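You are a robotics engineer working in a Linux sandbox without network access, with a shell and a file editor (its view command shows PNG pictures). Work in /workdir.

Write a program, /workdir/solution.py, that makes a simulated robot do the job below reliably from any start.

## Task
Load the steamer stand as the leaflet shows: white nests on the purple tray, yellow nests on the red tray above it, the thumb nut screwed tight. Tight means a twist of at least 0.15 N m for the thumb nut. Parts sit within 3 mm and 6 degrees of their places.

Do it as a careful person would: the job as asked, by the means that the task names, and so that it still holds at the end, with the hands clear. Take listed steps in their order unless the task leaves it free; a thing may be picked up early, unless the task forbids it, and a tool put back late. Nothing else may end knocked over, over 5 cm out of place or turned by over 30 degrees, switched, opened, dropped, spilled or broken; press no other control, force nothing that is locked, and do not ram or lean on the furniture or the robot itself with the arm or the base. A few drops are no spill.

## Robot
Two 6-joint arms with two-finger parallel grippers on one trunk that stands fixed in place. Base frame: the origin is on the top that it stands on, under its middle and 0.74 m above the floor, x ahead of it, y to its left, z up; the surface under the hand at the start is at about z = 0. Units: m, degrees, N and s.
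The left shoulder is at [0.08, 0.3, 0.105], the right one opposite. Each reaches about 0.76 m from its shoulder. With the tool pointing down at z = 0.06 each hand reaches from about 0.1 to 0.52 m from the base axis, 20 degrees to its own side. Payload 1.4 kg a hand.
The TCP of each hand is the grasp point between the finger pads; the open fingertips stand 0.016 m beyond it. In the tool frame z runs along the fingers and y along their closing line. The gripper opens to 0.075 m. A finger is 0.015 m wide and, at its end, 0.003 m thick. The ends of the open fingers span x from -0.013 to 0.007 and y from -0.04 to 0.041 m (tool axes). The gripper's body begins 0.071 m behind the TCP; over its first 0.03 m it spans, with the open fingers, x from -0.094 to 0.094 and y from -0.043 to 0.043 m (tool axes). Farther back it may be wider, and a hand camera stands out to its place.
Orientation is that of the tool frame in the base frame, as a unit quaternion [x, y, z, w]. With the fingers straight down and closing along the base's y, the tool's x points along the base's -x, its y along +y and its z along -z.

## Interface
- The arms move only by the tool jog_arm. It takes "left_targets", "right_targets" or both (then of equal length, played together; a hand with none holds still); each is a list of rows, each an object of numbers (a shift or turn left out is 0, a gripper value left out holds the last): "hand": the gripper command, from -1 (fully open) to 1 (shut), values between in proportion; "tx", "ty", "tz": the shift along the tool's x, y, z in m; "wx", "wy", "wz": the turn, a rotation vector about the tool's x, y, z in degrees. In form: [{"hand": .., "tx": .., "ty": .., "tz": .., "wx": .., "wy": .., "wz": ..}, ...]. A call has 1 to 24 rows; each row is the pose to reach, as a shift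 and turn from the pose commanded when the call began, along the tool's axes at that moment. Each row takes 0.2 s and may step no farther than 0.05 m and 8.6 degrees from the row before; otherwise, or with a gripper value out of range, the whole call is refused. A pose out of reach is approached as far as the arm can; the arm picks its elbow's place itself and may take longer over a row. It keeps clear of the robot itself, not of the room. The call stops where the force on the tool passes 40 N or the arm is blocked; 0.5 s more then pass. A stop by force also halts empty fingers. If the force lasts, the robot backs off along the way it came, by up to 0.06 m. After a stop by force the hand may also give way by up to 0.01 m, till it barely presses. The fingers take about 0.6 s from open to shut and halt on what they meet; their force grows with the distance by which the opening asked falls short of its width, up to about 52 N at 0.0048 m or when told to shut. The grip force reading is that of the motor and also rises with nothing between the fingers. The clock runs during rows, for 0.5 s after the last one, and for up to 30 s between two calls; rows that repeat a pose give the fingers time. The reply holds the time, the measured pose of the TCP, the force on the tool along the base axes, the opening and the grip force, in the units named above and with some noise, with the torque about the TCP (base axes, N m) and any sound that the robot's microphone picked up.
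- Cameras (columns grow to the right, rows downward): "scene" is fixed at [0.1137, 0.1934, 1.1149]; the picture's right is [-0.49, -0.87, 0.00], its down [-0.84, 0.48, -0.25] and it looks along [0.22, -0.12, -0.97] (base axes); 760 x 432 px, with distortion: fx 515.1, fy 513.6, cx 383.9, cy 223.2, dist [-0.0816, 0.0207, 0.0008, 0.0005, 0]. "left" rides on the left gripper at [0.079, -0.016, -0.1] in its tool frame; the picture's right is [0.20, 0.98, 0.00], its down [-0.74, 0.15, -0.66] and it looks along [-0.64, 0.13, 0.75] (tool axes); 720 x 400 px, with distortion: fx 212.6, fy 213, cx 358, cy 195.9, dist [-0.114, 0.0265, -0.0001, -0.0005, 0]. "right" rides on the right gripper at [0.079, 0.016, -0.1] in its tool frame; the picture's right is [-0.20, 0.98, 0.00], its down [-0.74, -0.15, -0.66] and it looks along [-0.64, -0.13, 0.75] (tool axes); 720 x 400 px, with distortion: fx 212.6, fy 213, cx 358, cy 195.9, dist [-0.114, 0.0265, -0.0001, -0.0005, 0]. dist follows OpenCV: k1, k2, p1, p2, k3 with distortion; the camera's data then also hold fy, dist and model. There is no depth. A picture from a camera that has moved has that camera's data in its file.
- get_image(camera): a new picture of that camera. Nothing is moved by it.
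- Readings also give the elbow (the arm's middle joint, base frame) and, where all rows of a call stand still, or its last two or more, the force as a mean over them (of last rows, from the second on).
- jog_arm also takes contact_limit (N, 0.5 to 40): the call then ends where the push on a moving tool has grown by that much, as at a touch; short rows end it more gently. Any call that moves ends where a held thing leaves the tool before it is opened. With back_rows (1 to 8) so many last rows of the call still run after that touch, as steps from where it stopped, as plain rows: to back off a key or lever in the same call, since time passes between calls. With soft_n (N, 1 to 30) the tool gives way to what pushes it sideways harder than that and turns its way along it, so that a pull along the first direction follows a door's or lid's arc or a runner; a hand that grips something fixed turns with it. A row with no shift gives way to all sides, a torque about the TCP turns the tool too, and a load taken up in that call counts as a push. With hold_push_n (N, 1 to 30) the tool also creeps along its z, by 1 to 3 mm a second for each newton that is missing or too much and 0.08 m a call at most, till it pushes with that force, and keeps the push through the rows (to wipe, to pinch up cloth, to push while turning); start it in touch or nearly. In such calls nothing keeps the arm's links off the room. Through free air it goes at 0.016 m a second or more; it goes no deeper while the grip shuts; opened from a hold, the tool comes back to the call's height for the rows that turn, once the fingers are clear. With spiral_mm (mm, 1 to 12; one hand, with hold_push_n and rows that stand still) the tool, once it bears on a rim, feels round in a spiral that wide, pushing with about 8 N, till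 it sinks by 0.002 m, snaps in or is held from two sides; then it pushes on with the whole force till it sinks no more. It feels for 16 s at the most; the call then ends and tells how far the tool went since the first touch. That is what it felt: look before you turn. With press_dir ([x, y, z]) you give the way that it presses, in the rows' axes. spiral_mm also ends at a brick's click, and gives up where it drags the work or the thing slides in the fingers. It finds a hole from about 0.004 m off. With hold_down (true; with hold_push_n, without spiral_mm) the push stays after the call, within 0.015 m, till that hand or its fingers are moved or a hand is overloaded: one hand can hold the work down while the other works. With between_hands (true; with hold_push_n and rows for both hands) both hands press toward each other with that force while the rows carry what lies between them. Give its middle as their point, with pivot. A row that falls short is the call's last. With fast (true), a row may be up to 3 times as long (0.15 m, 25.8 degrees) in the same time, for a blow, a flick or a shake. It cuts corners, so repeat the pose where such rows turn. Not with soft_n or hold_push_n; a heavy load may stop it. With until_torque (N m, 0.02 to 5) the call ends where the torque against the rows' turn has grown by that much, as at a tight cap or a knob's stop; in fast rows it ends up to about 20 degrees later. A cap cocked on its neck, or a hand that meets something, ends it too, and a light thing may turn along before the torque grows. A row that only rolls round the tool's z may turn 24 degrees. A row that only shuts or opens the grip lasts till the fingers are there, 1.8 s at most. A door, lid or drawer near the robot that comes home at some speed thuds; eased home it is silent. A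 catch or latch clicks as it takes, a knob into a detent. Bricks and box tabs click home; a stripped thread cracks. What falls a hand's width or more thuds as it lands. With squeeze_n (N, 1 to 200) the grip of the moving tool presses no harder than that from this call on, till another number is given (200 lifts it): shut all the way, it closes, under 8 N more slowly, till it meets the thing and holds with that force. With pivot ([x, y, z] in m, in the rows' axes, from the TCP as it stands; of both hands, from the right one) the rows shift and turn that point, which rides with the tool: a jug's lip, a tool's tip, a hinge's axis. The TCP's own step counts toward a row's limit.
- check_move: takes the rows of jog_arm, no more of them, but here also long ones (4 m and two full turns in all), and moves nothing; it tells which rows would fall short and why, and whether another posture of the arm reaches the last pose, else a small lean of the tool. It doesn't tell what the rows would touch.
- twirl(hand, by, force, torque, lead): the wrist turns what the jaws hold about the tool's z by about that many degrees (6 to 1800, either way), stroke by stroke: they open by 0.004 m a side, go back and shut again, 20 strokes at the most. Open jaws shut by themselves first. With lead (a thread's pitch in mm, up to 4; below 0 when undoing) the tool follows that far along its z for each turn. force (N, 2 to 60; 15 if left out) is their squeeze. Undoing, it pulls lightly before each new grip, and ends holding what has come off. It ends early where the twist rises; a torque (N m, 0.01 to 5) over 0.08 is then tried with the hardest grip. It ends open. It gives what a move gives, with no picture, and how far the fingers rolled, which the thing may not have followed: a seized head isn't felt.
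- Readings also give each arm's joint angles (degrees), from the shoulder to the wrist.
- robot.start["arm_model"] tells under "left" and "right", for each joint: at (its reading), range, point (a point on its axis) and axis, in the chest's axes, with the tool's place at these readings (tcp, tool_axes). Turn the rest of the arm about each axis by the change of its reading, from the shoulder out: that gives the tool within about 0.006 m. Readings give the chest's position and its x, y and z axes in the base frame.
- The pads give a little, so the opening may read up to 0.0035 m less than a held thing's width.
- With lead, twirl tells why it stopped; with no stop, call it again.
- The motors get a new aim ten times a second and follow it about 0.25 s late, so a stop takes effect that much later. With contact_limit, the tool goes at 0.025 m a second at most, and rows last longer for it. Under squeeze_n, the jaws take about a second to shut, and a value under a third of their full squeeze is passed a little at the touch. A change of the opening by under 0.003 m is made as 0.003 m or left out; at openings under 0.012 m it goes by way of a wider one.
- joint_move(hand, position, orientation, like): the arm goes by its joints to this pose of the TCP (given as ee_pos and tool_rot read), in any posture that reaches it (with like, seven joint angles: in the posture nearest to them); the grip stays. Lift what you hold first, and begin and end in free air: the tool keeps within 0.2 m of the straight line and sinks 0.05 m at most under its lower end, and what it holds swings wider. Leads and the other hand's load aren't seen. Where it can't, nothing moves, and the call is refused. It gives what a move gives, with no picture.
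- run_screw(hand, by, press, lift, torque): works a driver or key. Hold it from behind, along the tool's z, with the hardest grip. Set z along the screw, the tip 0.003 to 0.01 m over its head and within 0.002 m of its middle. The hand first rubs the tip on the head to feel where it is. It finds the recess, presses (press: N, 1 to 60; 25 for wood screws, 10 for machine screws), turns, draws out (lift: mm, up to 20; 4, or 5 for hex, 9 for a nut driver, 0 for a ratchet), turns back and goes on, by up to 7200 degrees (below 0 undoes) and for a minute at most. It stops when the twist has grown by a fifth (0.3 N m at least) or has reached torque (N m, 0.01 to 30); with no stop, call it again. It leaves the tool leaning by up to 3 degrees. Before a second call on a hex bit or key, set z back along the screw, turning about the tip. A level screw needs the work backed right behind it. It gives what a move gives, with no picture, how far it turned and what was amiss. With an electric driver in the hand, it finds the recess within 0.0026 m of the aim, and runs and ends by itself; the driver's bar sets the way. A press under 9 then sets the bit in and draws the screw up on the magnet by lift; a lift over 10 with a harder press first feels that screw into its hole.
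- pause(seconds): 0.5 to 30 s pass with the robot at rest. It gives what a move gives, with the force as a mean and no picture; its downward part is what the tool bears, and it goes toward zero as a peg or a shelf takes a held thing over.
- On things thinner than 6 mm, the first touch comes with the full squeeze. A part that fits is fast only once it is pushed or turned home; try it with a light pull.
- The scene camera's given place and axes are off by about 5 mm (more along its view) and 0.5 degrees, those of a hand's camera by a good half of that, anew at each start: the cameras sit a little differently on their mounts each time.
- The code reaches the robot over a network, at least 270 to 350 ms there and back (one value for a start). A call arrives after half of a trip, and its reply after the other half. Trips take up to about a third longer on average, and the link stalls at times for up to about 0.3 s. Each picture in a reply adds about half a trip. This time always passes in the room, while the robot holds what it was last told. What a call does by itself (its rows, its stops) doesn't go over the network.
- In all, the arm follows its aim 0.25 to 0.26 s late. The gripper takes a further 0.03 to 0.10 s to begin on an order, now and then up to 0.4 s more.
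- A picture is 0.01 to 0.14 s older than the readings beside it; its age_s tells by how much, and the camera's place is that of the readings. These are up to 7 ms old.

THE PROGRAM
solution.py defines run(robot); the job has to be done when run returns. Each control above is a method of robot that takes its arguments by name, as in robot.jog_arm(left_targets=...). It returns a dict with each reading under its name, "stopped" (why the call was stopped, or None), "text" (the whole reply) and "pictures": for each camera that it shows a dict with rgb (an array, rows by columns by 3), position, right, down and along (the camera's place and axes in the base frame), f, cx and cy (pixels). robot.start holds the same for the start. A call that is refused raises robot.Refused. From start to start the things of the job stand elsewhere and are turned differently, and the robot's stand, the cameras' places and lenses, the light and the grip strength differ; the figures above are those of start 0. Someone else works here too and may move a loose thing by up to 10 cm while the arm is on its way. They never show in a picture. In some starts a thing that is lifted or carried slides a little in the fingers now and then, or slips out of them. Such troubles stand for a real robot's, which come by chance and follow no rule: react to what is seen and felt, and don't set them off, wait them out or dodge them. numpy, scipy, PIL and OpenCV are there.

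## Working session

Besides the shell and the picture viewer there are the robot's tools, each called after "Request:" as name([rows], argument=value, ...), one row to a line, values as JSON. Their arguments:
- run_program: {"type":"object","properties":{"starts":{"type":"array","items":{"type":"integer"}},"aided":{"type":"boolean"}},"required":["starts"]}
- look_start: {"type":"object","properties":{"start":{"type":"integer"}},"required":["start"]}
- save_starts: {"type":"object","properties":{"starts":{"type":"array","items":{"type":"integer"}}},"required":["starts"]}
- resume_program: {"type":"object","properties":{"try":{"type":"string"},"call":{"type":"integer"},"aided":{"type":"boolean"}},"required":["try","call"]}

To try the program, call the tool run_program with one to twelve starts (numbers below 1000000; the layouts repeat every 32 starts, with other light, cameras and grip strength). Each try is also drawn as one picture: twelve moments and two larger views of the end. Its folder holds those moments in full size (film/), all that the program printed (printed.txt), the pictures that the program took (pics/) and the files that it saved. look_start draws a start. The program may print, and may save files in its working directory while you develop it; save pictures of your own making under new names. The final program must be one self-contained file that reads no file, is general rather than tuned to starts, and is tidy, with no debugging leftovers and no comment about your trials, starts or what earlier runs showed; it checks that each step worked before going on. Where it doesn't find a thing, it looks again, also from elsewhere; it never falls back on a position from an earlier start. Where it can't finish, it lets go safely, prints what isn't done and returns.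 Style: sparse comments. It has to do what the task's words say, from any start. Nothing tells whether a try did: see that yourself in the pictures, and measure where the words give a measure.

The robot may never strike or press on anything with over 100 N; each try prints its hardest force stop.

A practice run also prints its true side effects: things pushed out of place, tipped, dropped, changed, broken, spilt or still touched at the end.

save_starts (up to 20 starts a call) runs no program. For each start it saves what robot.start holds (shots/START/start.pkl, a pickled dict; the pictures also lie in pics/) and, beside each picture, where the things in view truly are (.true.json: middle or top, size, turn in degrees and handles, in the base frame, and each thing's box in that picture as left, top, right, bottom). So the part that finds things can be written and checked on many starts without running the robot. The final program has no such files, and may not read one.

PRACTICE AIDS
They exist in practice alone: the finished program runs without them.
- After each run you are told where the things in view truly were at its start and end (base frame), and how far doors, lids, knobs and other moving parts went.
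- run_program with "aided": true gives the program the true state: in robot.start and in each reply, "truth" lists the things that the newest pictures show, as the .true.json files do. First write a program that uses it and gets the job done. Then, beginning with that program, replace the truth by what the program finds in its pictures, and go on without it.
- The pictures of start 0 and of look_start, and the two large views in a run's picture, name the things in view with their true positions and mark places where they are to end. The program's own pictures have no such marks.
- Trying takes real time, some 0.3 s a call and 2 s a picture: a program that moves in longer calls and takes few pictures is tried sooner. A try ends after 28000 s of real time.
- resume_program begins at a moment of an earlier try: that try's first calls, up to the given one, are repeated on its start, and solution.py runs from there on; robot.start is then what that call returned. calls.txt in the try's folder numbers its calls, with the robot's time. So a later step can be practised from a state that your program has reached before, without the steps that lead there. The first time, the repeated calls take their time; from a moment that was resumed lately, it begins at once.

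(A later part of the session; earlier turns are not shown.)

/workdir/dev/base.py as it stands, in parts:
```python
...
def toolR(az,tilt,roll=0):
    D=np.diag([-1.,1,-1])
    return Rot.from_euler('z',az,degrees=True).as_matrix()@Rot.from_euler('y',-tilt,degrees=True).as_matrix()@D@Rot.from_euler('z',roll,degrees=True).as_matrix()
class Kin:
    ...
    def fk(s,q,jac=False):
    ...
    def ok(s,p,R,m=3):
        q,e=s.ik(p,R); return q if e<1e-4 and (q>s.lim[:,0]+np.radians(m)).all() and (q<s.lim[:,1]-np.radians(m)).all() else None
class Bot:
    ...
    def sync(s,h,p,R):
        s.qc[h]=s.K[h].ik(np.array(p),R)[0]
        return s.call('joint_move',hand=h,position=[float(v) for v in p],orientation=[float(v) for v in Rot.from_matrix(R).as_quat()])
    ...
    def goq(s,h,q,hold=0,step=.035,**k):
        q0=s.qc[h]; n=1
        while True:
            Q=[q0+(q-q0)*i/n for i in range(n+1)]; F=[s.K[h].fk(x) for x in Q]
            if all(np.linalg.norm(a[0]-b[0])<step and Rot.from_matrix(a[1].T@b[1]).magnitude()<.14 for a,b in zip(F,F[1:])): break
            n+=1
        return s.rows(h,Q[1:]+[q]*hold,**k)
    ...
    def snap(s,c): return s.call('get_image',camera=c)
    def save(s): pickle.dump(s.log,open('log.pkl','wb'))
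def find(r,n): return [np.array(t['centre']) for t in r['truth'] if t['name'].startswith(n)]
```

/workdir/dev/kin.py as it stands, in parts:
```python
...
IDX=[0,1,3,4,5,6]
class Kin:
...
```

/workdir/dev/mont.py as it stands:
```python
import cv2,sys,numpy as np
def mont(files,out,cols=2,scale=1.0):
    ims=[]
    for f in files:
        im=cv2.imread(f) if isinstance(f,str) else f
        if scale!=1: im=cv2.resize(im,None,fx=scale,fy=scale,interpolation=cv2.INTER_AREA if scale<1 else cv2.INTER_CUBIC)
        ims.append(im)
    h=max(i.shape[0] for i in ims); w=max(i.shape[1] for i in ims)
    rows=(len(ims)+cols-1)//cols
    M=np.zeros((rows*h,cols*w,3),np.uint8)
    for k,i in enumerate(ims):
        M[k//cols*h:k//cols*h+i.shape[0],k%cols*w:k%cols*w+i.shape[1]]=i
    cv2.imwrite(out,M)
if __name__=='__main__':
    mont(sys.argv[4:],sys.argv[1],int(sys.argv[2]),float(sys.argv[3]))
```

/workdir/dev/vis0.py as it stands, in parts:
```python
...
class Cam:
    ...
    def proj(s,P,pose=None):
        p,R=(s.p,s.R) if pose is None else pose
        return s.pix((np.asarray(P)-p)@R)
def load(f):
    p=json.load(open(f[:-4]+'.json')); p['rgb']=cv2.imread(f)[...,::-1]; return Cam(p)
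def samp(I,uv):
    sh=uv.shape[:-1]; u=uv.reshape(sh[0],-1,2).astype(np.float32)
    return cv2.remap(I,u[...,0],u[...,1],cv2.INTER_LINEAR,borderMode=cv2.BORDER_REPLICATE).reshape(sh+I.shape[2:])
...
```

Request:
run_program(starts=[3], aided=true)

```text
start 3: the program ran to its end; ended at 195 s after 128 calls; force stops 0; side effects: none; picture: runs/007_start3/film.png
truly, at the start (base frame, m): steamer stand middle [0.345, 0.07, 0.074], turned -90.0 degrees; purple lined steaming tray middle [0.251, 0.308, 0.025], turned -27.0 degrees; white noodle nest middle [0.483, 0.11, 0.009], turned 53.0 degrees; white noodle nest middle [0.459, 0.221, 0.009], turned 120.0 degrees; white noodle nest middle [0.465, 0.353, 0.009], turned 58.0 degrees; white noodle nest middle [0.584, 0.4, 0.009], turned 173.0 degrees; red lined steaming tray middle [0.24, -0.141, 0.025], turned -173.0 degrees; yellow noodle nest middle [0.506, 0.017, 0.009], turned 91.0 degrees; yellow noodle nest middle [0.474, -0.115, 0.009], turned 114.0 degrees; yellow noodle nest middle [0.606, -0.196, 0.009], turned -67.0 degrees; yellow noodle nest middle [0.421, -0.214, 0.009], turned 101.0 degrees; thumb nut middle [0.215, 0.052, 0.012], turned 29.0 degrees; plunger cap middle [0.375, 0.51, 0.011], turned 90.0 degrees; stiff dough ball middle [0.265, 0.545, 0.023], turned 90.0 degrees; plunger peg middle [0.375, 0.585, 0.053], turned 90.0 degrees; steamer leaflet middle [0.674, 0.107, 0.133], turned -92.0 degrees
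truly, at the end (base frame, m): steamer stand middle [0.345, 0.07, 0.074], turned -90.0 degrees; purple lined steaming tray middle [0.251, 0.308, 0.025], turned -27.0 degrees; white noodle nest middle [0.483, 0.11, 0.009], turned 53.0 degrees; white noodle nest middle [0.459, 0.221, 0.009], turned 120.0 degrees; white noodle nest middle [0.584, 0.4, 0.009], turned 173.0 degrees; red lined steaming tray middle [0.24, -0.141, 0.025], turned -173.0 degrees; yellow noodle nest middle [0.506, 0.017, 0.009], turned 91.0 degrees; yellow noodle nest middle [0.474, -0.115, 0.009], turned 114.0 degrees; yellow noodle nest middle [0.606, -0.196, 0.009], turned -67.0 degrees; yellow noodle nest middle [0.421, -0.214, 0.009], turned 101.0 degrees; thumb nut middle [0.215, 0.052, 0.012], turned 29.0 degrees; steamer leaflet middle [0.674, 0.107, 0.133], turned -92.0 degrees; plunger cap middle [0.375, 0.51, 0.011], turned 90.0 degrees
45 -1.42  0.8  -0.68 -0.81 -0.64] meas [-0.15 -0.08  0.7  -0.82 -0.69 -0.86] [5.4, -2.2, 2.7] [0.01, 0.06, 0.06]
-2.0 123.2 cmd-meas [-0.44 -1.51  0.87 -0.87 -0.8  -0.57] meas [-0.36 -0.49  1.13 -1.13 -1.2  -1.43] [3.5, -2.7, 2.5] [0.0, 0.03, 0.0]
-2.5 124.3 cmd-meas [-0.53 -1.22  0.47 -0.6  -0.8  -0.71] meas [-0.47 -1.28  2.03 -1.9  -1.7  -1.79] [3.9, -2.3, 2.7] [-0.02, 0.03, 0.04]
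-3.0 125.4 cmd-meas [-0.34 -1.48  0.81 -0.64 -0.71 -0.84] meas [-0.86 -1.52  2.19 -2.36 -2.29 -2.16] [4.1, -1.6, 2.5] [0.02, 0.03, 0.05]
-3.5 126.5 cmd-meas [-0.43 -1.38  0.75 -0.78 -0.83 -0.72] meas [-0.97 -2.12  2.75 -2.72 -2.67 -2.78] [3.8, -2.3, 1.2] [0.01, 0.05, 0.05]
-4.0 127.6 cmd-meas [-0.37 -1.57  1.09 -1.01 -0.6  -0.79] meas [-1.23 -2.43  2.91 -2.99 -3.4  -3.21] [4.7, -1.7, 2.2] [0.01, 0.05, 0.04]
-3.5 128.8 cmd-meas [-0.18 -1.06  0.57 -0.51 -0.07 -0.19] meas [-1.22 -2.44  2.93 -2.99 -3.43 -3.31] [1.5, -1.6, 1.1] [0.01, -0.01, 0.03]
-3.0 130.0 cmd-meas [-0.1  -0.56  0.06 -0.01  0.26  0.24] meas [-1.1  -2.44  2.94 -2.99 -3.26 -3.24] [1.9, -0.1, 1.6] [0.03, 0.04, -0.04]
-2.5 131.1 cmd-meas [-0.02 -0.07 -0.48  0.53  0.56  0.55] meas [-0.98 -2.43  2.98 -3.03 -3.06 -3.05] [0.6, -1.1, 0.8] [-0.02, 0.0, -0.04]
-2.0 132.1 cmd-meas [ 0.19  0.4  -0.91  0.83  0.77  0.78] meas [-0.99 -2.4   2.91 -2.83 -2.77 -2.78] [-0.6, 1.8, -1.0] [-0.03, -0.05, -0.02]
-1.5 133.3 cmd-meas [ 0.32  0.93 -1.02  0.76  0.69  0.89] meas [-0.92 -2.43  2.52 -2.26 -2.19 -2.39] [-3.4, 1.7, -2.4] [-0.03, -0.01, -0.07]
-1.0 134.5 cmd-meas [ 0.47  1.21 -1.28  0.84  0.78  0.6 ] meas [-0.87 -2.21  2.28 -1.84 -1.78 -1.6 ] [-4.1, 2.1, -3.2] [-0.03, -0.01, -0.06]
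-0.5 135.5 cmd-meas [ 0.3   1.26 -1.43  1.03  0.82  0.84] meas [-0.5  -1.76  1.93 -1.53 -1.32 -1.34] [-4.9, 1.7, -3.7] [-0.03, -0.06, -0.07]
0.0 136.6 cmd-meas [ 0.33  1.17 -1.25  0.86  0.55  0.51] meas [-0.33 -1.17  1.25 -0.86 -0.55 -0.51] [-3.7, 2.3, -2.2] [-0.04, -0.02, -0.05]
dither 6 140.1 [-0.1  -0.42 -0.49  0.03 -0.17 -0.17] [-1.1 -0.1 -5.5]
dither 6 143.7 [-0.02 -0.15  0.01 -0.11 -0.08  0.04] [-0.2  0.2 -1.1]
dither 10 148.1 [-0.11 -0.42 -0.11 -0.11 -0.15  0.07] [-0.4 -0.2 -3.5]
dither 10 152.5 [ 0.16 -0.27 -0.07  0.    0.1   0.05] [ 0.3  0.8 -2.2]
dither 16 158.0 [-0.06 -0.2  -0.68  0.17  0.08 -0.05] [-1.5 -0.3 -4.9]
dither 16 163.6 [ 0.02 -0.09  0.02 -0.04  0.06  0.17] [ 0.   0.1 -0.6]
dither 22 170.4 [-0.01 -0.24 -0.36  0.1  -0.04  0.03] [-0.5  0.2 -3.5]
dither 22 177.2 [ 0.03 -0.16 -0.15  0.08  0.05  0.06] [ 0.   0.1 -1.8]
197.07630395889282
```

```bash
cd /workdir; ls -l --time-style=full-iso runs/007_start3 solution.py | cut -c30-; grep -E "dither|joint_move|pause" runs/007_start3/printed.txt | head -14; cd runs/007_start3/pics; python3 -c "
import cv2,sys,glob
sys.path.insert(0,'/workdir/dev')
from mont import mont
F=sorted(glob.glob('*left.png'))[-4:]
I=[cv2.rotate(cv2.imread(f),cv2.ROTATE_180)[:,150:570] for f in F];print(F)
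mont(I,'/workdir/dev/m1.png',4,1.)
"
```

```text
 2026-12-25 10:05:29.002434889 +0000 solution.py



2419 1970-01-01 00:00:00.000000000 +0000 calls.txt
4096 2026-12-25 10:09:49.190445863 +0000 film
2136 1970-01-01 00:00:00.000000000 +0000 film.png
3878 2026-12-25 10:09:34.154445229 +0000 log.pkl
4096 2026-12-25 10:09:34.133866222 +0000 pics
0295 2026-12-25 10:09:09.798444201 +0000 printed.txt
5264 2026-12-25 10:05:51.312551948 +0000 solution.py
joint_move 1.3 [-0.26  0.02  0.56 -1.72  0.01 -0.45] 1.4281766414642334
pause 4.2 [-0.23 -0.02  0.57 -0.4  -0.01 -0.43]
pause 7.2 [-0.22 -0.    0.51 -0.36 -0.01 -0.43]
dither 6 55.7 [-0.2   0.09 -0.03  0.01 -0.24 -0.28] [ 0.  -0.3  0.2]
dither 6 59.3 [ 0.04  0.15 -0.27  0.14  0.03  0.19] [-0.6  0.  -0.6]
dither 10 63.8 [-0.15 -0.19 -0.2  -0.03 -0.08 -0.1 ] [-0.7 -0.7 -1.5]
dither 10 68.1 [ 0.03 -0.46 -0.05 -0.07  0.16  0.17] [-0.2 -0.3 -1.8]
dither 16 73.7 [-0.17 -0.24 -0.15  0.08 -0.04  0.09] [ 0.  -0.5 -1.5]
dither 16 79.2 [-0.11 -0.28 -0.19  0.15 -0.05 -0.07] [ 0.1 -0.3 -1.8]
dither 22 86.0 [-0.13 -0.22 -0.05 -0.04 -0.05 -0.09] [-0.1 -0.5 -1. ]
dither 22 93.0 [-0.08 -0.15 -0.04 -0.11 -0.05 -0.04] [-0.5 -0.4 -0.7]
joint_move 94.4 [-0.24  0.72 -0.76 -0.52  1.07  0.82] 112.44346141815186
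pause 97.3 [-0.27  0.72 -0.78 -0.44  0.6   0.45]
pause 100.2 [-0.25  0.78 -0.84 -0.33  0.56  0.35]
['149_left.png', '151_left.png', '154_left.png', '156_left.png']
```

View /workdir/dev/m1.png

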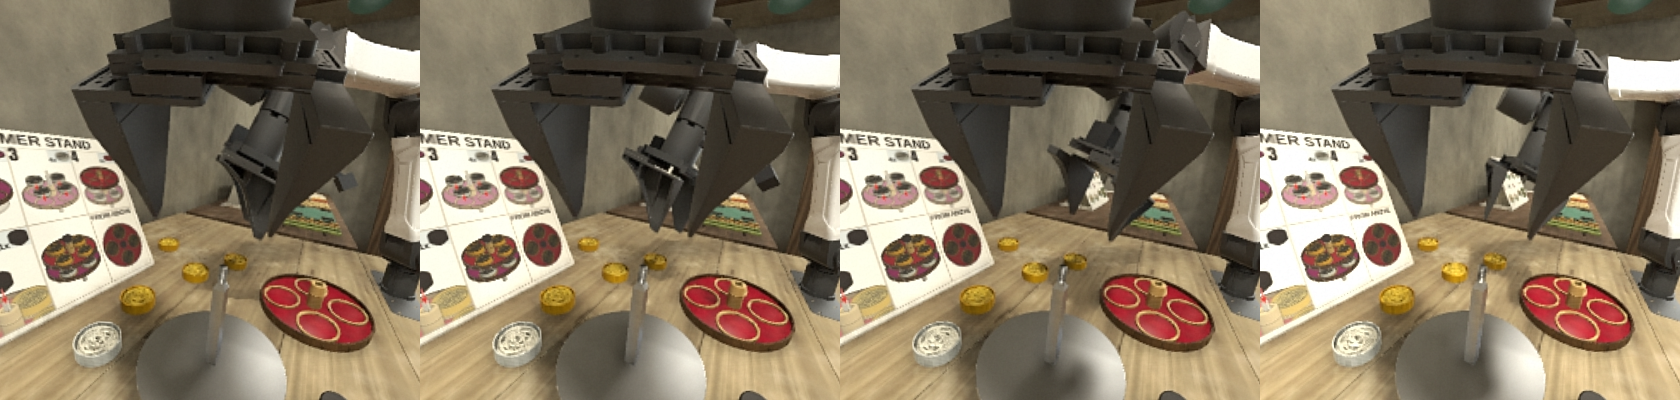

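```bash
cd /workdir/dev; cat > trayfit0.py <<'E'
from vis0 import *
np.set_printoptions(suppress=True,linewidth=200,precision=2)
Z=np.array([0,0,1.])
def rings(O,y0,r,z,n=40):
    a=np.arange(n)*2*np.pi/n; d=np.c_[np.cos(a),np.sin(a),0*a]
    return np.vstack([O+[.058*np.cos(y0+k*np.pi/2),.058*np.sin(y0+k*np.pi/2),z]+r*d for k in range(4)]),np.tile(d,(4,1))
def pose(c,x): return c.p+x[:3],Rot.from_rotvec(x[3:]).as_matrix()@c.R
def fit(c,O,yaw):
    F=c.rgb[...,1]/(c.rgb[...,0]+5); dist=np.linalg.norm(c.p-O); sg=max(.8,.25/dist)
    F=cv2.GaussianBlur(F,(0,0),sg)-cv2.GaussianBlur(F,(0,0),4*sg)
    P,_=rings(O,yaw,.0314,.008,24); best=(-9,)
    for w in (-3,0,3):
      for sc in (-.008,0,.008):
        x=np.r_[c.R[:,2]*sc,c.R[:,2]*np.radians(w)]; uv=c.proj(P,pose(c,x))
        g=np.stack(np.meshgrid(np.arange(-30,31,1.5),np.arange(-30,31,1.5)),-1).reshape(-1,1,2)
        s=samp(F,uv[None]+g).mean(1); k=s.argmax()
        if s[k]>best[0]: best=(s[k],x,uv+g[k])
    x=least_squares(lambda x:np.r_[(c.proj(P,pose(c,x))-best[2]).ravel(),x[:3]*100,x[3:]*20],best[1]).x
    F=c.rgb[...,0]-c.rgb[...,1]
    def model(x):
        ps=pose(c,x); out=[]
        for r,sg in ((.029,-1),(.0338,1)):
            P,N=rings(O,yaw,r,.005); N=N*sg
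            P[:,2]+=(((ps[0]-P)*N).sum(1)<0)*.0038
            uv=c.proj(P,ps); t=c.proj(P+1e-4*np.cross(Z,N),ps)-uv
            n=np.c_[t[:,1],-t[:,0]]; n/=np.linalg.norm(n,axis=1)[:,None]
            n*=np.sign(((c.proj(P+1e-4*N,ps)-uv)*n).sum(1))[:,None]; out.append((uv,n))
        return np.vstack([o[0] for o in out]),np.vstack([o[1] for o in out])
    for L in (6,5,4,3,2,2):
        uv,n=model(x); o=np.arange(-L,L+.01,.125)
        g=samp(F,uv[:,None]+n[:,None]*(o+.6)[None,:,None])-samp(F,uv[:,None]+n[:,None]*(o-.6)[None,:,None])
        g=cv2.GaussianBlur(g,(15,1),3)
        k=g.argmax(1); ok=(g.max(1)>6)&(k>0)&(k<len(o)-1)&(uv[:,1]>3)&(uv[:,0]>3)&(uv[:,0]<716)
        ob=uv+n*o[k][:,None]
        r=least_squares(lambda x:(((model(x)[0]-ob)*n).sum(1))[ok],x,loss='cauchy',f_scale=L/6,x_scale=.001,max_nfev=6); x=r.x
    return x,np.median(np.abs(r.fun)),ok.sum(),r.jac.T@r.jac
E
cat > t7.py <<'E'
from trayfit0 import *
from kin import Kin,IDX
L=pickle.load(open('/workdir/runs/007_start3/log.pkl','rb'))
O=np.array([.251,.308,0]); last=None
for n,k,r,qc in L[1:]:
    if 'left_ee_pos' in r: last=r
    if n=='get_image' and last['t']<60:
        c=Cam(r['pictures']['left']); x,m,nn,H=fit(c,O,np.radians(-27))
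        p=np.array(last['left_ee_pos']); dp=x[:3]+Rot.from_rotvec(x[3:]).apply(p-c.p)-(p-c.p)
        print(last['left_joint angles'],'cam',x[:3]*1000,'tcp',dp*1000,np.degrees(x[3:]),'%.2f'%m,nn)
E
python3 t7.py
```

```text
[-19.4, -8.1, 0.0, 109.9, 70.5, 90.3, 0.8] cam [-7.03 -4.65 -1.89] tcp [-7.6  -2.48 -1.22] [ 1.87  0.65 -0.51] 0.25 203
[-19.2, -7.3, 0.0, 109.6, 71.3, 91.3, 1.7] cam [-7.03 -4.9  -2.1 ] tcp [-7.69 -2.1  -1.08] [ 2.01  0.57 -0.27] 0.25 201
[-19.1, -6.2, 0.0, 108.4, 72.4, 92.1, 2.6] cam [-5.13 -4.93 -0.56] tcp [-6.54 -2.23 -0.17] [ 2.    1.1  -0.39] 0.22 207
[-18.6, -5.2, 0.0, 107.4, 73.6, 93.3, 3.5] cam [-6.76 -5.5  -1.44] tcp [-7.45 -2.47 -0.2 ] [ 2.17  0.64 -0.38] 0.23 212
[-18.7, -5.2, 0.0, 107.4, 73.6, 93.2, 3.4] cam [-6.06 -5.61 -1.21] tcp [-7.04 -2.7  -0.27] [ 2.2   0.91 -0.51] 0.25 210
[-18.8, -5.8, 0.0, 107.8, 72.6, 92.8, 2.9] cam [-7.32 -5.38 -1.94] tcp [-7.85 -2.52 -0.69] [ 2.17  0.6  -0.45] 0.15 202
[-19.0, -6.3, 0.0, 108.3, 71.9, 91.7, 2.0] cam [-6.89 -5.8  -1.56] tcp [-7.65 -3.01 -0.63] [ 2.21  0.78 -0.53] 0.24 199
[-19.4, -7.7, 0.0, 109.6, 70.7, 90.8, 1.0] cam [-7.01 -5.7  -2.14] tcp [-7.65 -2.97 -1.18] [ 2.21  0.69 -0.49] 0.24 204
[-19.8, -8.8, 0.0, 110.9, 69.6, 89.6, -0.2] cam [-6.83 -5.59 -2.02] tcp [-7.75 -2.86 -1.42] [ 2.17  0.82 -0.41] 0.24 203
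[-20.0, -9.6, 0.0, 111.6, 68.7, 88.8, -0.9] cam [-6.07 -4.61 -1.29] tcp [-7.29 -2.19 -1.18] [ 2.    1.03 -0.41] 0.25 202
[-20.4, -10.7, 0.0, 112.9, 67.5, 87.8, -1.7] cam [-7.06 -5.58 -2.27] tcp [-7.99 -2.69 -1.69] [ 2.23  0.77 -0.26] 0.14 193
[-20.7, -11.3, 0.0, 113.5, 66.6, 86.9, -2.9] cam [-6.49 -5.84 -1.7 ] tcp [-7.78 -2.92 -1.59] [ 2.24  1.01 -0.21] 0.14 195
[-20.7, -11.4, 0.0, 113.7, 66.5, 86.9, -2.9] cam [-7.04 -5.12 -1.85] tcp [-8.15 -2.5  -1.7 ] [ 2.02  0.87 -0.22] 0.24 198
[-20.6, -10.9, 0.0, 113.4, 67.4, 87.3, -2.4] cam [-7.01 -5.72 -1.34] tcp [-8.18 -2.61 -0.95] [ 2.21  0.84 -0.11] 0.14 204
[-20.5, -10.3, 0.0, 112.7, 68.3, 88.4, -1.3] cam [-6.8  -4.06 -1.37] tcp [-7.92 -1.59 -1.16] [ 1.83  0.84 -0.2 ] 0.25 201
[-20.0, -9.4, 0.0, 111.8, 69.2, 89.4, -0.4] cam [-7.66 -5.9  -2.13] tcp [-8.45 -2.68 -1.15] [ 2.22  0.59 -0.15] 0.24 203
```

```bash
cd /workdir
cat dev/base.py > solution.py; cat >> solution.py <<'E'
def run(robot):
    b=Bot(robot); rs=np.random.RandomState(1)
    b.sync('left',[.3,.35,.2],toolR(12,20)); b.sync('right',[.3,-.35,.2],toolR(-12,20))
    b.goq('left',b.qc['left']+np.radians([-40,0,0,0,0,0])); b.goq('right',b.qc['right']+np.radians([-40,0,0,0,0,0]))
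    r=b.snap('scene'); T=find(r,'purple l')+find(r,'red l'); S=find(r,'steamer stand')[0]
    for h,sg in (('left',1),('right',-1)):
        K=b.K[h]; home=b.qc[h].copy()
        def clear(q):
            p,R=K.fk(q); P=p+np.array([[0,0,.016],[0,.04,.016],[0,-.04,.016],[.079,0,-.1],[0,.07,-.06],[0,-.07,-.06],[0,0,-.07]])@R.T
            d=np.linalg.norm(P[:,:2]-S[:2],axis=1)
            return (P[:,2]>np.where(d<.07,.175,.075)).all() and (P[:,0]<.5).all() and np.linalg.norm(P[3,:2]-[.06,.3*sg])>.13 and (P[:,0]>.13).all() and ((P[:,1]<.45)|(P[:,2]>.13)).all()
        n=0
        for it in range(5000):
            t=T[n%2]*[1,1,0]; az=np.degrees(np.arctan2(t[1]-.3*sg,t[0]-.06))
            if it%200==199: T=T[::-1]
            R=toolR(az+rs.uniform(-40,40),rs.uniform(-5,35),rs.uniform(-40,40))
            up=np.radians(rs.uniform(12,28)); d=np.array([-.64,.13*sg,.75])*np.cos(up)-np.array([-.74,.15*sg,-.66])*np.sin(up)
            p=t-R@(np.array([.079,-.016*sg,-.1])+d*rs.uniform(.17,.3))
            if p[2]<.07: continue
            q=K.ok(p,R)
            if q is None or not all(clear(b.qc[h]+(q-b.qc[h])*u) for u in np.linspace(0,1,25)): continue
            b.goq(h,q,hold=3,step=.045,hand=[-1,-.5,.3,1][n%4]); b.snap(h); n+=1
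            if n==12: break
        q=b.qc[h].copy(); q[1:]=home[1:]; b.goq(h,q,step=.045); b.goq(h,home,step=.045)
    b.save()
E
```

```text
(no output)
```

Request:
run_program(starts=[3,15,27,30], aided=true)

```text
start 3: the program ran to its end; ended at 120 s after 57 calls; force stops 0; side effects: none; picture: runs/008_start3/film.png
truly, at the start (base frame, m): steamer stand middle [0.345, 0.07, 0.074], turned -90.0 degrees; purple lined steaming tray middle [0.251, 0.308, 0.025], turned -27.0 degrees; white noodle nest middle [0.483, 0.11, 0.009], turned 53.0 degrees; white noodle nest middle [0.459, 0.221, 0.009], turned 120.0 degrees; white noodle nest middle [0.465, 0.353, 0.009], turned 58.0 degrees; white noodle nest middle [0.584, 0.4, 0.009], turned 173.0 degrees; red lined steaming tray middle [0.24, -0.141, 0.025], turned -173.0 degrees; yellow noodle nest middle [0.506, 0.017, 0.009], turned 91.0 degrees; yellow noodle nest middle [0.474, -0.115, 0.009], turned 114.0 degrees; yellow noodle nest middle [0.606, -0.196, 0.009], turned -67.0 degrees; yellow noodle nest middle [0.421, -0.214, 0.009], turned 101.0 degrees; thumb nut middle [0.215, 0.052, 0.012], turned 29.0 degrees; plunger cap middle [0.375, 0.51, 0.011], turned 90.0 degrees; stiff dough ball middle [0.265, 0.545, 0.023], turned 90.0 degrees; plunger peg middle [0.375, 0.585, 0.053], turned 90.0 degrees; steamer leaflet middle [0.674, 0.107, 0.133], turned -92.0 degrees
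truly, at the end (base frame, m): steamer stand middle [0.345, 0.07, 0.074], turned -90.0 degrees; purple lined steaming tray middle [0.251, 0.308, 0.025], turned -27.0 degrees; white noodle nest middle [0.483, 0.11, 0.009], turned 53.0 degrees; white noodle nest middle [0.459, 0.221, 0.009], turned 120.0 degrees; white noodle nest middle [0.465, 0.353, 0.009], turned 58.0 degrees; white noodle nest middle [0.584, 0.4, 0.009], turned 173.0 degrees; red lined steaming tray middle [0.24, -0.141, 0.025], turned -173.0 degrees; yellow noodle nest middle [0.506, 0.017, 0.009], turned 91.0 degrees; yellow noodle nest middle [0.474, -0.115, 0.009], turned 114.0 degrees; yellow noodle nest middle [0.606, -0.196, 0.009], turned -67.0 degrees; yellow noodle nest middle [0.421, -0.214, 0.009], turned 101.0 degrees; thumb nut middle [0.215, 0.052, 0.012], turned 29.0 degrees; stiff dough ball middle [0.265, 0.545, 0.023], turned 90.0 degrees; plunger peg middle [0.375, 0.585, 0.053], turned 90.0 degrees; plunger cap middle [0.375, 0.51, 0.011], turned 90.0 degrees; knurled collar middle [0.375, 0.675, 0.007], turned 90.0 degrees

start 15: the program ran to its end; ended at 113 s after 57 calls; force stops 0; side effects: none; picture: runs/008_start15/film.png
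truly, at the start (base frame, m): steamer stand middle [0.349, 0.071, 0.074], turned -89.0 degrees; purple lined steaming tray middle [0.238, 0.325, 0.025], turned 99.0 degrees; white noodle nest middle [0.166, 0.077, 0.009], turned -69.0 degrees; white noodle nest middle [0.422, 0.284, 0.009], turned 137.0 degrees; white noodle nest middle [0.526, 0.254, 0.009], turned 87.0 degrees; white noodle nest middle [0.54, 0.351, 0.009], turned -168.0 degrees; red lined steaming tray middle [0.251, -0.176, 0.025], turned -177.0 degrees; yellow noodle nest middle [0.499, 0.053, 0.009], turned -153.0 degrees; yellow noodle nest middle [0.513, -0.054, 0.009], turned 121.0 degrees; yellow noodle nest middle [0.474, -0.201, 0.009], turned -17.0 degrees; yellow noodle nest middle [0.63, -0.246, 0.009], turned 48.0 degrees; thumb nut middle [0.144, -0.02, 0.012], turned 77.0 degrees; plunger cap middle [0.375, 0.51, 0.011], turned 90.0 degrees; stiff dough ball middle [0.265, 0.545, 0.023], turned 90.0 degrees; plunger peg middle [0.375, 0.585, 0.053], turned 90.0 degrees; stiff dough ball middle [0.265, 0.605, 0.023], turned 90.0 degrees
truly, at the end (base frame, m): steamer stand middle [0.349, 0.071, 0.074], turned -89.0 degrees; purple lined steaming tray middle [0.238, 0.325, 0.025], turned 99.0 degrees; white noodle nest middle [0.166, 0.077, 0.009], turned -69.0 degrees; white noodle nest middle [0.422, 0.284, 0.009], turned 137.0 degrees; white noodle nest middle [0.526, 0.254, 0.009], turned 87.0 degrees; white noodle nest middle [0.54, 0.351, 0.009], turned -168.0 degrees; red lined steaming tray middle [0.219, -0.244, 0.025], turned -178.0 degrees; yellow noodle nest middle [0.499, 0.053, 0.009], turned -153.0 degrees; yellow noodle nest middle [0.513, -0.054, 0.009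], turned 121.0 degrees; yellow noodle nest middle [0.474, -0.201, 0.009], turned -17.0 degrees; yellow noodle nest middle [0.63, -0.246, 0.009], turned 48.0 degrees; thumb nut middle [0.144, -0.02, 0.012], turned 77.0 degrees; stiff dough ball middle [0.265, 0.545, 0.023], turned 90.0 degrees; plunger peg middle [0.375, 0.585, 0.053], turned 90.0 degrees; plunger cap middle [0.375, 0.51, 0.011], turned 90.0 degrees; knurled collar middle [0.375, 0.675, 0.007], turned 90.0 degrees

start 27: the program ran to its end; ended at 143 s after 61 calls; force stops 0; side effects: none; picture: runs/008_start27/film.png
truly, at the start (base frame, m): steamer stand middle [0.268, 0.004, 0.074], turned -100.0 degrees; purple lined steaming tray middle [0.25, 0.238, 0.025], turned -71.0 degrees; white noodle nest middle [0.41, 0.001, 0.009], turned 83.0 degrees; white noodle nest middle [0.442, 0.096, 0.009], turned 136.0 degrees; white noodle nest middle [0.431, 0.208, 0.009], turned 162.0 degrees; white noodle nest middle [0.563, 0.257, 0.009], turned 157.0 degrees; red lined steaming tray middle [0.258, -0.37, 0.025], turned 158.0 degrees; yellow noodle nest middle [0.357, -0.172, 0.009], turned 79.0 degrees; yellow noodle nest middle [0.45, -0.184, 0.009], turned 136.0 degrees; yellow noodle nest middle [0.492, -0.292, 0.009], turned 16.0 degrees; yellow noodle nest middle [0.614, -0.381, 0.009], turned -8.0 degrees; thumb nut middle [0.234, -0.139, 0.012], turned -82.0 degrees; plunger cap middle [0.325, 0.41, 0.011], turned 90.0 degrees; plunger peg middle [0.325, 0.485, 0.053], turned 90.0 degrees; stiff dough ball middle [0.215, 0.445, 0.023], turned 90.0 degrees; pale plunger bar middle [0.435, 0.54, 0.008], turned -91.0 degrees
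truly, at the end (base frame, m): steamer stand middle [0.268, 0.004, 0.074], turned -100.0 degrees; purple lined steaming tray middle [0.25, 0.238, 0.025], turned -71.0 degrees; white noodle nest middle [0.41, 0.001, 0.009], turned 83.0 degrees; white noodle nest middle [0.442, 0.096, 0.009], turned 136.0 degrees; white noodle nest middle [0.431, 0.208, 0.009], turned 162.0 degrees; white noodle nest middle [0.563, 0.257, 0.009], turned 157.0 degrees; red lined steaming tray middle [0.258, -0.37, 0.025], turned 158.0 degrees; yellow noodle nest middle [0.357, -0.172, 0.009], turned 79.0 degrees; yellow noodle nest middle [0.45, -0.184, 0.009], turned 136.0 degrees; yellow noodle nest middle [0.492, -0.292, 0.009], turned 16.0 degrees; yellow noodle nest middle [0.614, -0.381, 0.009], turned -8.0 degrees; thumb nut middle [0.234, -0.139, 0.012], turned -82.0 degrees; stiff dough ball middle [0.215, 0.505, 0.023], turned 90.0 degrees; stiff dough ball middle [0.215, 0.445, 0.023], turned 90.0 degrees; stiff dough ball middle [0.215, 0.565, 0.023], turned 90.0 degrees; plunger peg middle [0.325, 0.485, 0.053], turned 90.0 degrees

start 30: the program ran to its end; ended at 135 s after 57 calls; force stops 0; side effects: none; picture: runs/008_start30/film.png
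truly, at the start (base frame, m): steamer stand middle [0.327, 0.114, 0.074], turned -88.0 degrees; purple lined steaming tray middle [0.312, 0.36, 0.025], turned -91.0 degrees; white noodle nest middle [0.509, 0.116, 0.009], turned 91.0 degrees; white noodle nest middle [0.472, 0.207, 0.009], turned 131.0 degrees; white noodle nest middle [0.479, 0.339, 0.009], turned 120.0 degrees; white noodle nest middle [0.588, 0.421, 0.009], turned -154.0 degrees; red lined steaming tray middle [0.263, -0.211, 0.025], turned -111.0 degrees; yellow noodle nest middle [0.467, 0.02, 0.009], turned 100.0 degrees; yellow noodle nest middle [0.513, -0.069, 0.009], turned -163.0 degrees; yellow noodle nest middle [0.5, -0.149, 0.009], turned 177.0 degrees; yellow noodle nest middle [0.479, -0.271, 0.009], turned 113.0 degrees; thumb nut middle [0.162, 0.052, 0.012], turned -175.0 degrees; plunger cap middle [0.375, 0.51, 0.011], turned 90.0 degrees; stiff dough ball middle [0.265, 0.545, 0.023], turned 90.0 degrees; plunger peg middle [0.375, 0.585, 0.053], turned 90.0 degrees; stiff dough ball middle [0.265, 0.605, 0.023], turned 90.0 degrees
truly, at the end (base frame, m): steamer stand middle [0.327, 0.114, 0.074], turned -88.0 degrees; purple lined steaming tray middle [0.312, 0.36, 0.025], turned -91.0 degrees; white noodle nest middle [0.509, 0.116, 0.009], turned 91.0 degrees; white noodle nest middle [0.472, 0.207, 0.009], turned 131.0 degrees; white noodle nest middle [0.479, 0.339, 0.009], turned 120.0 degrees; white noodle nest middle [0.588, 0.421, 0.009], turned -154.0 degrees; red lined steaming tray middle [0.263, -0.211, 0.025], turned -111.0 degrees; yellow noodle nest middle [0.467, 0.02, 0.009], turned 100.0 degrees; yellow noodle nest middle [0.513, -0.069, 0.009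], turned -163.0 degrees; yellow noodle nest middle [0.5, -0.149, 0.009], turned 177.0 degrees; yellow noodle nest middle [0.479, -0.271, 0.009], turned 113.0 degrees; thumb nut middle [0.162, 0.052, 0.012], turned -175.0 degrees; stiff dough ball middle [0.265, 0.545, 0.023], turned 90.0 degrees; stiff dough ball middle [0.265, 0.605, 0.023], turned 90.0 degrees; stiff dough ball middle [0.265, 0.665, 0.023], turned 90.0 degrees; plunger peg middle [0.375, 0.585, 0.053], turned 90.0 degrees
```

```bash
ls /workdir/runs
```

```text
002_start1
004_start20
005_start20
006_start3
007_start3
008_start15
008_start27
008_start3
008_start30
```

```bash
cd /workdir/dev; cat > t8.py <<'E'
from trayfit0 import *
from kin import Kin,IDX
out={}
for s in (3,15,27,30):
    L=pickle.load(open(f'/workdir/runs/008_start{s}/log.pkl','rb')); st=L[0][2]
    for n,k,r,qc in L[1:]:
        if 'left_ee_pos' in r: last=r
        if n=='get_image' and k['camera']!='scene':
            h=k['camera']; c=Cam(r['pictures'][h])
            T=[t for t in r['truth'] if 'tray' in t['name']]
            t=max(T,key=lambda t:(t['centre']-c.p)@c.R[:,2]/np.linalg.norm(t['centre']-c.p))
            O=np.array(t['centre'])*[1,1,0]
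            x,m,nn,H=fit(c,O,np.radians(t['yaw']))
            p=np.array(last[h+'_ee_pos']); dp=x[:3]+Rot.from_rotvec(x[3:]).apply(p-c.p)-(p-c.p)
            R=Rot.from_quat(last[h+'_tool_rot']).as_matrix()
            if s in(3,27): print(s,h[0],t['name'][0],np.array(last[h+'_joint angles'])[IDX].round(),'tcp',(dp*1000).round(1),np.degrees(x[3:]).round(1),'tool',np.degrees(R.T@x[3:]).round(1),'%.2f'%m,nn)
            if m<.35 and nn>150: out.setdefault((s,h),[]).append(dict(q=np.radians(last[h+'_joint angles'])[IDX],p=p,R=R,cp=c.p,cR=c.R,x=x,H=H,O=O,name=t['name'][0],model=st['arm_model'][h]))
pickle.dump(out,open('t8.pkl','wb')); print({k:len(v) for k,v in out.items()})
E
python3 t8.py
```

```text
3 l p [ -3. -13. 109.  84.  89.  67.] tcp [-2.4 -3.  -1.8] [ 2.2 -0.1 -0.6] tool [-0.7 -2.2  0.5] 0.22 274
3 l p [-15.  -6. 108.  81.  90.  42.] tcp [-5.6 -4.7 -1.8] [ 2.5  0.1 -0.9] tool [-1.4 -2.1  0.8] 0.23 261
3 l p [ 22. -33. 129.  75. 106.  71.] tcp [-2.  -2.1 -1.7] [ 2.  -1.  -0.2] tool [-0.4 -2.2  0.4] 0.25 264
3 l r [71. 19. 80. 57. 98. 11.] tcp [-1.4  4.3 -5.1] [ 1.7 -3.2  0.7] tool [-3.5 -0.2  0.9] 0.23 271
3 l r [65. 27. 66. 66. 91. 19.] tcp [-3.4  2.8 -5. ] [ 1.9 -3.2  0.3] tool [-3.4 -0.8  1.1] 0.14 282
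3 l r [ 65.  12.  92.  56.  86. -17.] tcp [ 2.6  6.2 -4.3] [ 2.  -3.1  0.6] tool [-3.3  1.7  0.7] 0.24 255
3 l r [66. 28. 70. 64. 91. 42.] tcp [-2.2  1.7 -5.8] [ 1.9 -2.9  0.3] tool [-2.8 -1.8  0.7] 0.16 279
3 l r [64. 19. 91. 44. 90. 34.] tcp [-3.7  1.8 -7. ] [ 2.1 -2.8  0.5] tool [-3.1 -1.3  1.1] 0.15 266
3 l r [ 62.  14.  92.  48.  78. -35.] tcp [ 1.5  5.5 -5.9] [ 2.  -3.   0.7] tool [-2.6  2.5  0.9] 0.24 266
3 l r [ 66.  25.  81.  52.  85. -16.] tcp [ 2.1  6.1 -5.3] [ 1.8 -3.1  0.6] tool [-3.2  1.5  0.7] 0.14 261
3 l r [65. 24. 78. 65. 84.  6.] tcp [-1.9  4.1 -5.5] [ 2.1 -3.4 -0. ] tool [-3.9  0.2  0.9] 0.15 250
3 l r [61. 24. 73. 63. 82.  3.] tcp [-2.2  4.  -5.7] [ 2.3 -3.2  0.4] tool [-3.8  0.4  0.8] 0.23 265
3 r r [ 47. -12. 116.  60.  92. -12.] tcp [-4.4 -0.1  6.5] [ 0.8 -2.7 -1.6] tool [ 2.2 -2.   1.3] 0.25 232
3 r r [ 42. -10. 106.  82.  89. -40.] tcp [-3.   0.2  5.3] [ 0.5 -3.3 -1.1] tool [ 3.3 -1.   1. ] 0.25 255
3 r r [ 40. -10. 104.  80.  87. -23.] tcp [-3.  -0.3  5.1] [ 0.2 -3.  -1.1] tool [ 2.7 -1.5  0.8] 0.25 261
3 r r [ 30. -17. 125.  53.  76. -18.] tcp [-3.1 -3.1  5.3] [-0.  -2.5 -1.3] tool [ 2.2 -1.7  0.3] 0.25 245
3 r r [ 31. -20. 128.  55.  75. -40.] tcp [-1.  -3.6  5.8] [-0.  -2.5 -1.7] tool [ 2.8 -0.7  0.6] 0.24 270
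3 r r [ 39.  -5. 106.  72.  84. -25.] tcp [-2.6 -0.8  5. ] [ 0.3 -2.9 -1.5] tool [ 2.7 -1.6  1.1] 0.25 259
3 r p [ 37. -27. 117.  74.  83. -53.] tcp [-29.7 -25.7  75.4] [-8.8  0.9 -0.2] tool [-1.1  8.7 -0.9] 0.26 40
3 r r [ 32. -16. 112.  71.  79. -29.] tcp [-3.1 -2.7  4.8] [ 0.1 -2.8 -1.2] tool [ 2.7 -1.4  0.4] 0.13 259
3 r r [ 34.   8. 100.  76.  90.  28.] tcp [-3.   0.4  3.1] [-0.1 -3.3 -1.2] tool [ 0.4 -3.2  1.4] 0.25 269
3 r r [ 40.   5. 108.  72.  90.  20.] tcp [-3.   0.7  3.1] [-0.1 -3.3 -1.3] tool [ 1.1 -3.1  1.5] 0.25 279
3 r r [40.  5. 94. 84. 89. -3.] tcp [-2.9  0.8  3.8] [ 0.  -3.6 -1.4] tool [ 2.4 -2.6  1.5] 0.26 293
3 r r [ 40.   3. 105.  76.  89.   7.] tcp [-3.3  1.3  3.4] [-0.2 -3.2 -0.9] tool [ 1.9 -2.6  1. ] 0.25 279
27 l p [ 18. -12. 107.  84.  89.  68.] tcp [-4.9  0.2 -1.8] [-0.3 -3.3 -5.3] tool [ 2.6 -1.8  5.4] 0.26 262
27 l p [  6.  -4. 106.  82.  89.  43.] tcp [-3.2  1.4 -3.1] [ 0.3 -3.5 -5.5] tool [ 1.6 -3.2  5.5] 0.25 263
27 l p [ 22.  -4. 114.  69.  89. -16.] tcp [ 5.1 -3.6 -2.3] [-0.5 -3.7 -5.1] tool [-1.7 -3.2  5.2] 0.25 236
27 l p [ 20.   1. 100.  84.  89. -14.] tcp [ 4.4 -3.9 -3.6] [-0.7 -3.9 -5.6] tool [-2.  -3.4  5.6] 0.25 271
27 l p [ 25.  -6. 114.  73.  89. -31.] tcp [ 5.1 -6.3 -2.6] [-0.8 -3.6 -5.1] tool [-2.5 -2.6  5.2] 0.25 254
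27 l p [ 26.  -6. 117.  65.  89. -30.] tcp [ 6.2 -6.1 -0.8] [-0.6 -3.7 -5.2] tool [-2.4 -2.7  5.3] 0.25 220
27 l p [  0. -41. 132.  71.  72. -75.] tcp [ 9.8 -3.6  4.4] [ 0.7 -4.7  7.3] tool [-7.1  1.1 -4.9] 0.40 98
27 l p [ 23. -17. 125.  70.  89. -42.] tcp [ 6.1 -6.7 -2.3] [-0.6 -3.8 -5.2] tool [-3.  -2.2  5.2] 0.24 255
27 l p [ 24. -12. 110.  83.  90. -37.] tcp [ 5.  -6.8 -2.6] [-0.9 -3.8 -5.2] tool [-2.9 -2.6  5.2] 0.25 279
27 l p [ 23.  -4. 112.  76.  90. -25.] tcp [ 4.8 -5.7 -3.1] [-0.8 -3.8 -5.6] tool [-2.5 -3.   5.5] 0.24 263
27 l p [ 26. -12. 114.  74.  88. -45.] tcp [ 5.7 -8.4 -0.6] [-0.4 -3.8 -5.1] tool [-3.  -1.8  5.3] 0.25 245
27 l p [ 16.   5. 101.  78.  89.   1.] tcp [ 3.6 -1.9 -4. ] [-0.7 -3.8 -5.6] tool [-0.8 -3.8  5.6] 0.25 229
27 r r [-25.  -5. 106.  82.  89.  46.] tcp [-0.3 -4.5  0.4] [-1.5 -2.9 -0.9] tool [-2.2 -2.4  0.9] 0.37 283
27 r p [ 76.  41.  50.  63.  94. -31.] tcp [-8.   6.2 -2.7] [ 1.6 -0.6 -0.9] tool [ 1.4 -1.1  0.9] 0.25 258
27 r r [-26. -24. 123.  69.  95.  59.] tcp [-0.2 -3.5  1.2] [-1.1 -2.7 -0.6] tool [-2.4 -1.5  0.9] 0.36 246
27 r p [ 65.  49.  40.  71.  73. -52.] tcp [-4.7  5.8 -2.4] [ 1.  -1.  -1.1] tool [ 1.7 -0.3  0.4] 0.25 250
27 r r [-30. -31. 119.  79.  77. -84.] tcp [ 0.2 -6.1  2.3] [ 0.1 -2.9 -0.6] tool [ 2.4 -1.6  0.3] 0.26 276
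27 r r [-19. -16. 111.  83.  88. -42.] tcp [-0.1 -4.9 -0.3] [ 0.1 -3.4 -1. ] tool [ 1.2 -3.1  1. ] 0.36 280
27 r p [ 78.  54.  26.  75. 104.   6.] tcp [-8.3  6.9 -3.2] [ 1.7 -0.7 -0.9] tool [ 0.5 -1.6  1.1] 0.25 252
27 r r [-13.  -7. 117.  67.  91. -21.] tcp [ 0.8 -2.8 -0.2] [-0.  -3.2 -0.8] tool [ 0.5 -3.1  0.9] 0.36 263
27 r p [ 69.  47.  34.  71.  85. -18.] tcp [-6.5  6.1 -2.1] [ 1.6 -1.  -1. ] tool [ 1.3 -1.6  0.6] 0.25 251
27 r r [-17. -17. 113.  80.  88. -42.] tcp [ 0.8 -3.3 -0.2] [ 0.  -3.4 -0.7] tool [ 1.5 -3.   0.7] 0.26 278
27 r p [65. 54. 26. 77. 79. -5.] tcp [-5.2  5.3 -3.1] [ 1.4 -1.3 -1. ] tool [ 1.1 -1.8  0.3] 0.26 258
27 r r [-22. -23. 115.  79.  83. -65.] tcp [ 0.5 -4.5  1.3] [ 0.1 -3.1 -0.7] tool [ 2.1 -2.3  0.6] 0.25 279
{(3, 'left'): 12, (3, 'right'): 11, (15, 'left'): 12, (15, 'right'): 12, (27, 'left'): 11, (27, 'right'): 8, (30, 'left'): 7, (30, 'right'): 12}
```

```bash
cd /workdir/dev; cat > t9.py <<'E'
from trayfit0 import *
from kin import Kin,IDX
D=pickle.load(open('t8.pkl','rb'))
def sk(v): return np.array([[0,-v[2],v[1]],[v[2],0,-v[0]],[-v[1],v[0],0]])
def design(K,o,parts):
    p,R,J,P=K.fk(o['q'],True); cp=o['cp']; A=J[3:].T; cols=[];pr=[]
    tw=lambda a,pt: np.r_[np.cross(a,cp-pt),a]
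    if 'j' in parts:
        for i in range(6): cols.append(tw(A[i],P[i])); pr.append(np.radians(2.5))
    if 't' in parts:
        for i in range(3): cols.append(np.r_[R[:,i],0,0,0]); pr.append(.006)
    if 'r' in parts:
        for i in range(3): cols.append(tw(R[:,i],p)); pr.append(np.radians(1))
    if 'b' in parts:
        for i in range(3): cols.append(np.r_[np.eye(3)[i],0,0,0]); pr.append(.005)
    if 'B' in parts:
        for i in range(3): cols.append(tw(np.eye(3)[i],P[0])); pr.append(np.radians(1))
    if 'g' in parts:
        ms=[(1.5,(P[1]+P[2])/2,1),(1.,(P[2]+P[3])/2,2),(.9,P[4],3),(.7,p-.1*R[:,2],5)]
        for i in (1,2,3):
            tau=sum(np.cross(c-P[i],[0,0,-9.8*m])@A[i] for m,c,j in ms if j>=i)
            cols.append(tw(A[i],P[i])*tau); pr.append(np.radians(.3 if i<3 else 1))
    if 's' in parts:
        for i in range(6): cols.append(tw(A[i],P[i])*(o['q'][i]-K.q0[i])); pr.append(.02)
    return np.array(cols).T,np.array(pr)
for parts in ('tr','jt','jtr','jtb','jtg','jts','jtbB','jtgs','jtbBg','jtrbBgs'):
    E=[];ths=[]
    for key,obs in D.items():
        K=Kin(obs[0]['model'],np.array([0,0,.105])); A=[];y=[];names=sorted({(o['name'],tuple(o['O'])) for o in obs})
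        for o in obs:
            M,pr=design(K,o,parts); ex=np.zeros((6,3*len(names))); j=3*names.index((o['name'],tuple(o['O'])))
            ex[0,j]=ex[1,j+1]=1; ex[:,j+2]=np.r_[np.cross(Z,o['cp']-o['O']),Z]
            T=np.eye(6); T[:3,3:]=-sk(o['O']-o['cp']); W=np.diag([1/.0004]*3+[1/np.radians(.15)]*3)@T
            A.append(W@np.c_[M,ex]); y.append(W@o['x'])
        pr=np.r_[pr,[.0003,.0003,.005]*len(names)]
        def solve(I): 
            a=np.vstack([A[i] for i in I]+[np.diag(1/pr)]); return np.linalg.lstsq(a,np.r_[np.concatenate([y[i] for i in I]),0*pr],rcond=None)[0]
        for i in range(len(obs)):
            th=solve([j for j in range(len(obs)) if j!=i]); E.append((y[i]-A[i]@th)*[.4,.4,.4,.15,.15,.15])
        ths.append(solve(range(len(obs)))[:len(pr)-3*len(names)]*1000)
    E=np.array(E); print(parts,'LOO rms',np.sqrt((E**2).mean(0)),'med',np.median(np.abs(E),0))
    if parts in('jtg','jtbBg'): print(np.array(ths).round(1))
E
python3 t9.py; python3 - <<'E'
import cv2,sys
sys.path.insert(0,'/workdir/dev')
from mont import mont
I=[]
for s in (3,15,27,30):
  for h in ('left','right'):
    im=cv2.imread(f'/workdir/shots/{s}/pics/000_{h}.png')[140:210,280:440]; I.append(cv2.resize(im,None,fx=2.5,fy=2.5,interpolation=cv2.INTER_CUBIC))
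mont(I[::2]+I[1::2],'/workdir/dev/m1.png',4)
E
```

```text
tr LOO rms [2.12 3.11 2.06 1.13 1.03 0.28] med [0.97 1.47 1.34 0.58 0.63 0.17]
jt LOO rms [1.64 1.57 1.28 0.36 0.48 0.21] med [0.84 0.75 0.82 0.19 0.2  0.17]
jtr LOO rms [1.48 1.53 1.13 0.39 0.43 0.21] med [0.74 0.72 0.78 0.18 0.19 0.16]
jtb LOO rms [1.01 0.93 0.55 0.37 0.4  0.19] med [0.51 0.63 0.29 0.16 0.2  0.16]
jtg LOO rms [1.42 1.31 0.64 0.37 0.5  0.21] med [0.79 0.79 0.46 0.16 0.21 0.17]
[[   9.2    0.3  -25.8    8.8   50.   -22.9    8.7   -2.     4.     0.8    1.7   10.3]
 [  28.4  -54.   100.7  -54.4   33.3   36.1    0.9   -0.9   -8.4    2.7   -9.8   11.4]
 [ -14.5  -42.8  101.3  -63.6   -9.6  -28.8   -0.4    1.2   -6.9    3.4  -10.3   26.9]
 [ -25.4  -20.8   30.   -21.1  -26.5   17.8   -0.5    1.7   -1.8    1.5   -0.5   14.6]
 [  41.1  -70.4   58.4  -49.4   14.1  -68.6   -3.9    3.2    2.7    3.8   -3.8   25. ]
 [   8.7  -25.2    4.2  -46.2   -1.7    4.4    2.6    1.2   -2.6    2.3    2.3    1.7]
 [  39.7  -38.5   34.9  -71.5   50.1  -29.2   -3.3    8.   -11.8    3.1    5.2  -28.6]
 [  -3.6   31.9 -142.7   64.    23.4   -5.1   -3.1    0.1   13.3   -2.1   16.2   -3.2]]
jts LOO rms [1.09 1.04 0.99 0.34 0.41 0.27] med [0.68 0.63 0.58 0.15 0.21 0.19]
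jtbB LOO rms [0.83 0.68 0.43 0.22 0.23 0.18] med [0.56 0.4  0.27 0.11 0.11 0.16]
jtgs LOO rms [1.15 0.99 0.78 0.34 0.39 0.29] med [0.63 0.59 0.42 0.16 0.18 0.21]
jtbBg LOO rms [0.77 0.6  0.38 0.22 0.21 0.18] med [0.55 0.42 0.25 0.12 0.12 0.16]
[[  9.1  12.6  15.4  -6.6  47.8   1.5   6.4  -0.5  -0.9   1.2  -3.9  -1.7  -6.  -23.2  -1.5   0.3  -1.5  11.4]
 [ 12.  -12.1   2.6 -34.3  21.   35.    1.5  -2.8  -6.5  -8.1  -2.8  -3.6  -7.9 -11.6   1.9   0.8  -0.4   5.4]
 [ -4.6   1.4  11.9 -53.2  -3.  -15.1  -0.3   0.1   0.2  -8.3  -1.1   2.8  -4.3  -9.3   0.7  -0.   -0.   17. ]
 [ -2.9  -5.8   5.  -14.7 -40.2  35.3  -0.2   0.6  -2.    2.7  -7.4  -2.   -9.4 -13.1  -0.5   1.3   1.6  13.4]
 [  7.8 -29.9   6.5 -52.9  18.8 -85.3  -2.9   2.8   3.4  -9.5  -5.4   0.9  -4.1   1.7  -1.3   1.1   1.3  21.1]
 [  1.3   1.  -12.5 -42.2  -6.2  20.3  -1.1  -1.6  -5.6  -6.5  -1.7  -6.1   3.8 -23.4   0.2   1.3   3.7  -2.7]
 [ 12.   10.8 -36.  -38.9  51.1 -33.9  -0.2   3.8   2.1 -11.7  -5.3  -0.4  -4.5 -12.3  -1.9   0.9   3.5  10.5]
 [ 11.5  -1.8  24.3  17.2  19.5   3.7  -4.3   0.    2.   12.   -0.6   0.9   0.1 -14.5   1.8   0.8  -0.3  16.5]]
jtrbBgs LOO rms [0.76 0.62 0.34 0.21 0.17 0.18] med [0.45 0.41 0.25 0.14 0.12 0.15]
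```

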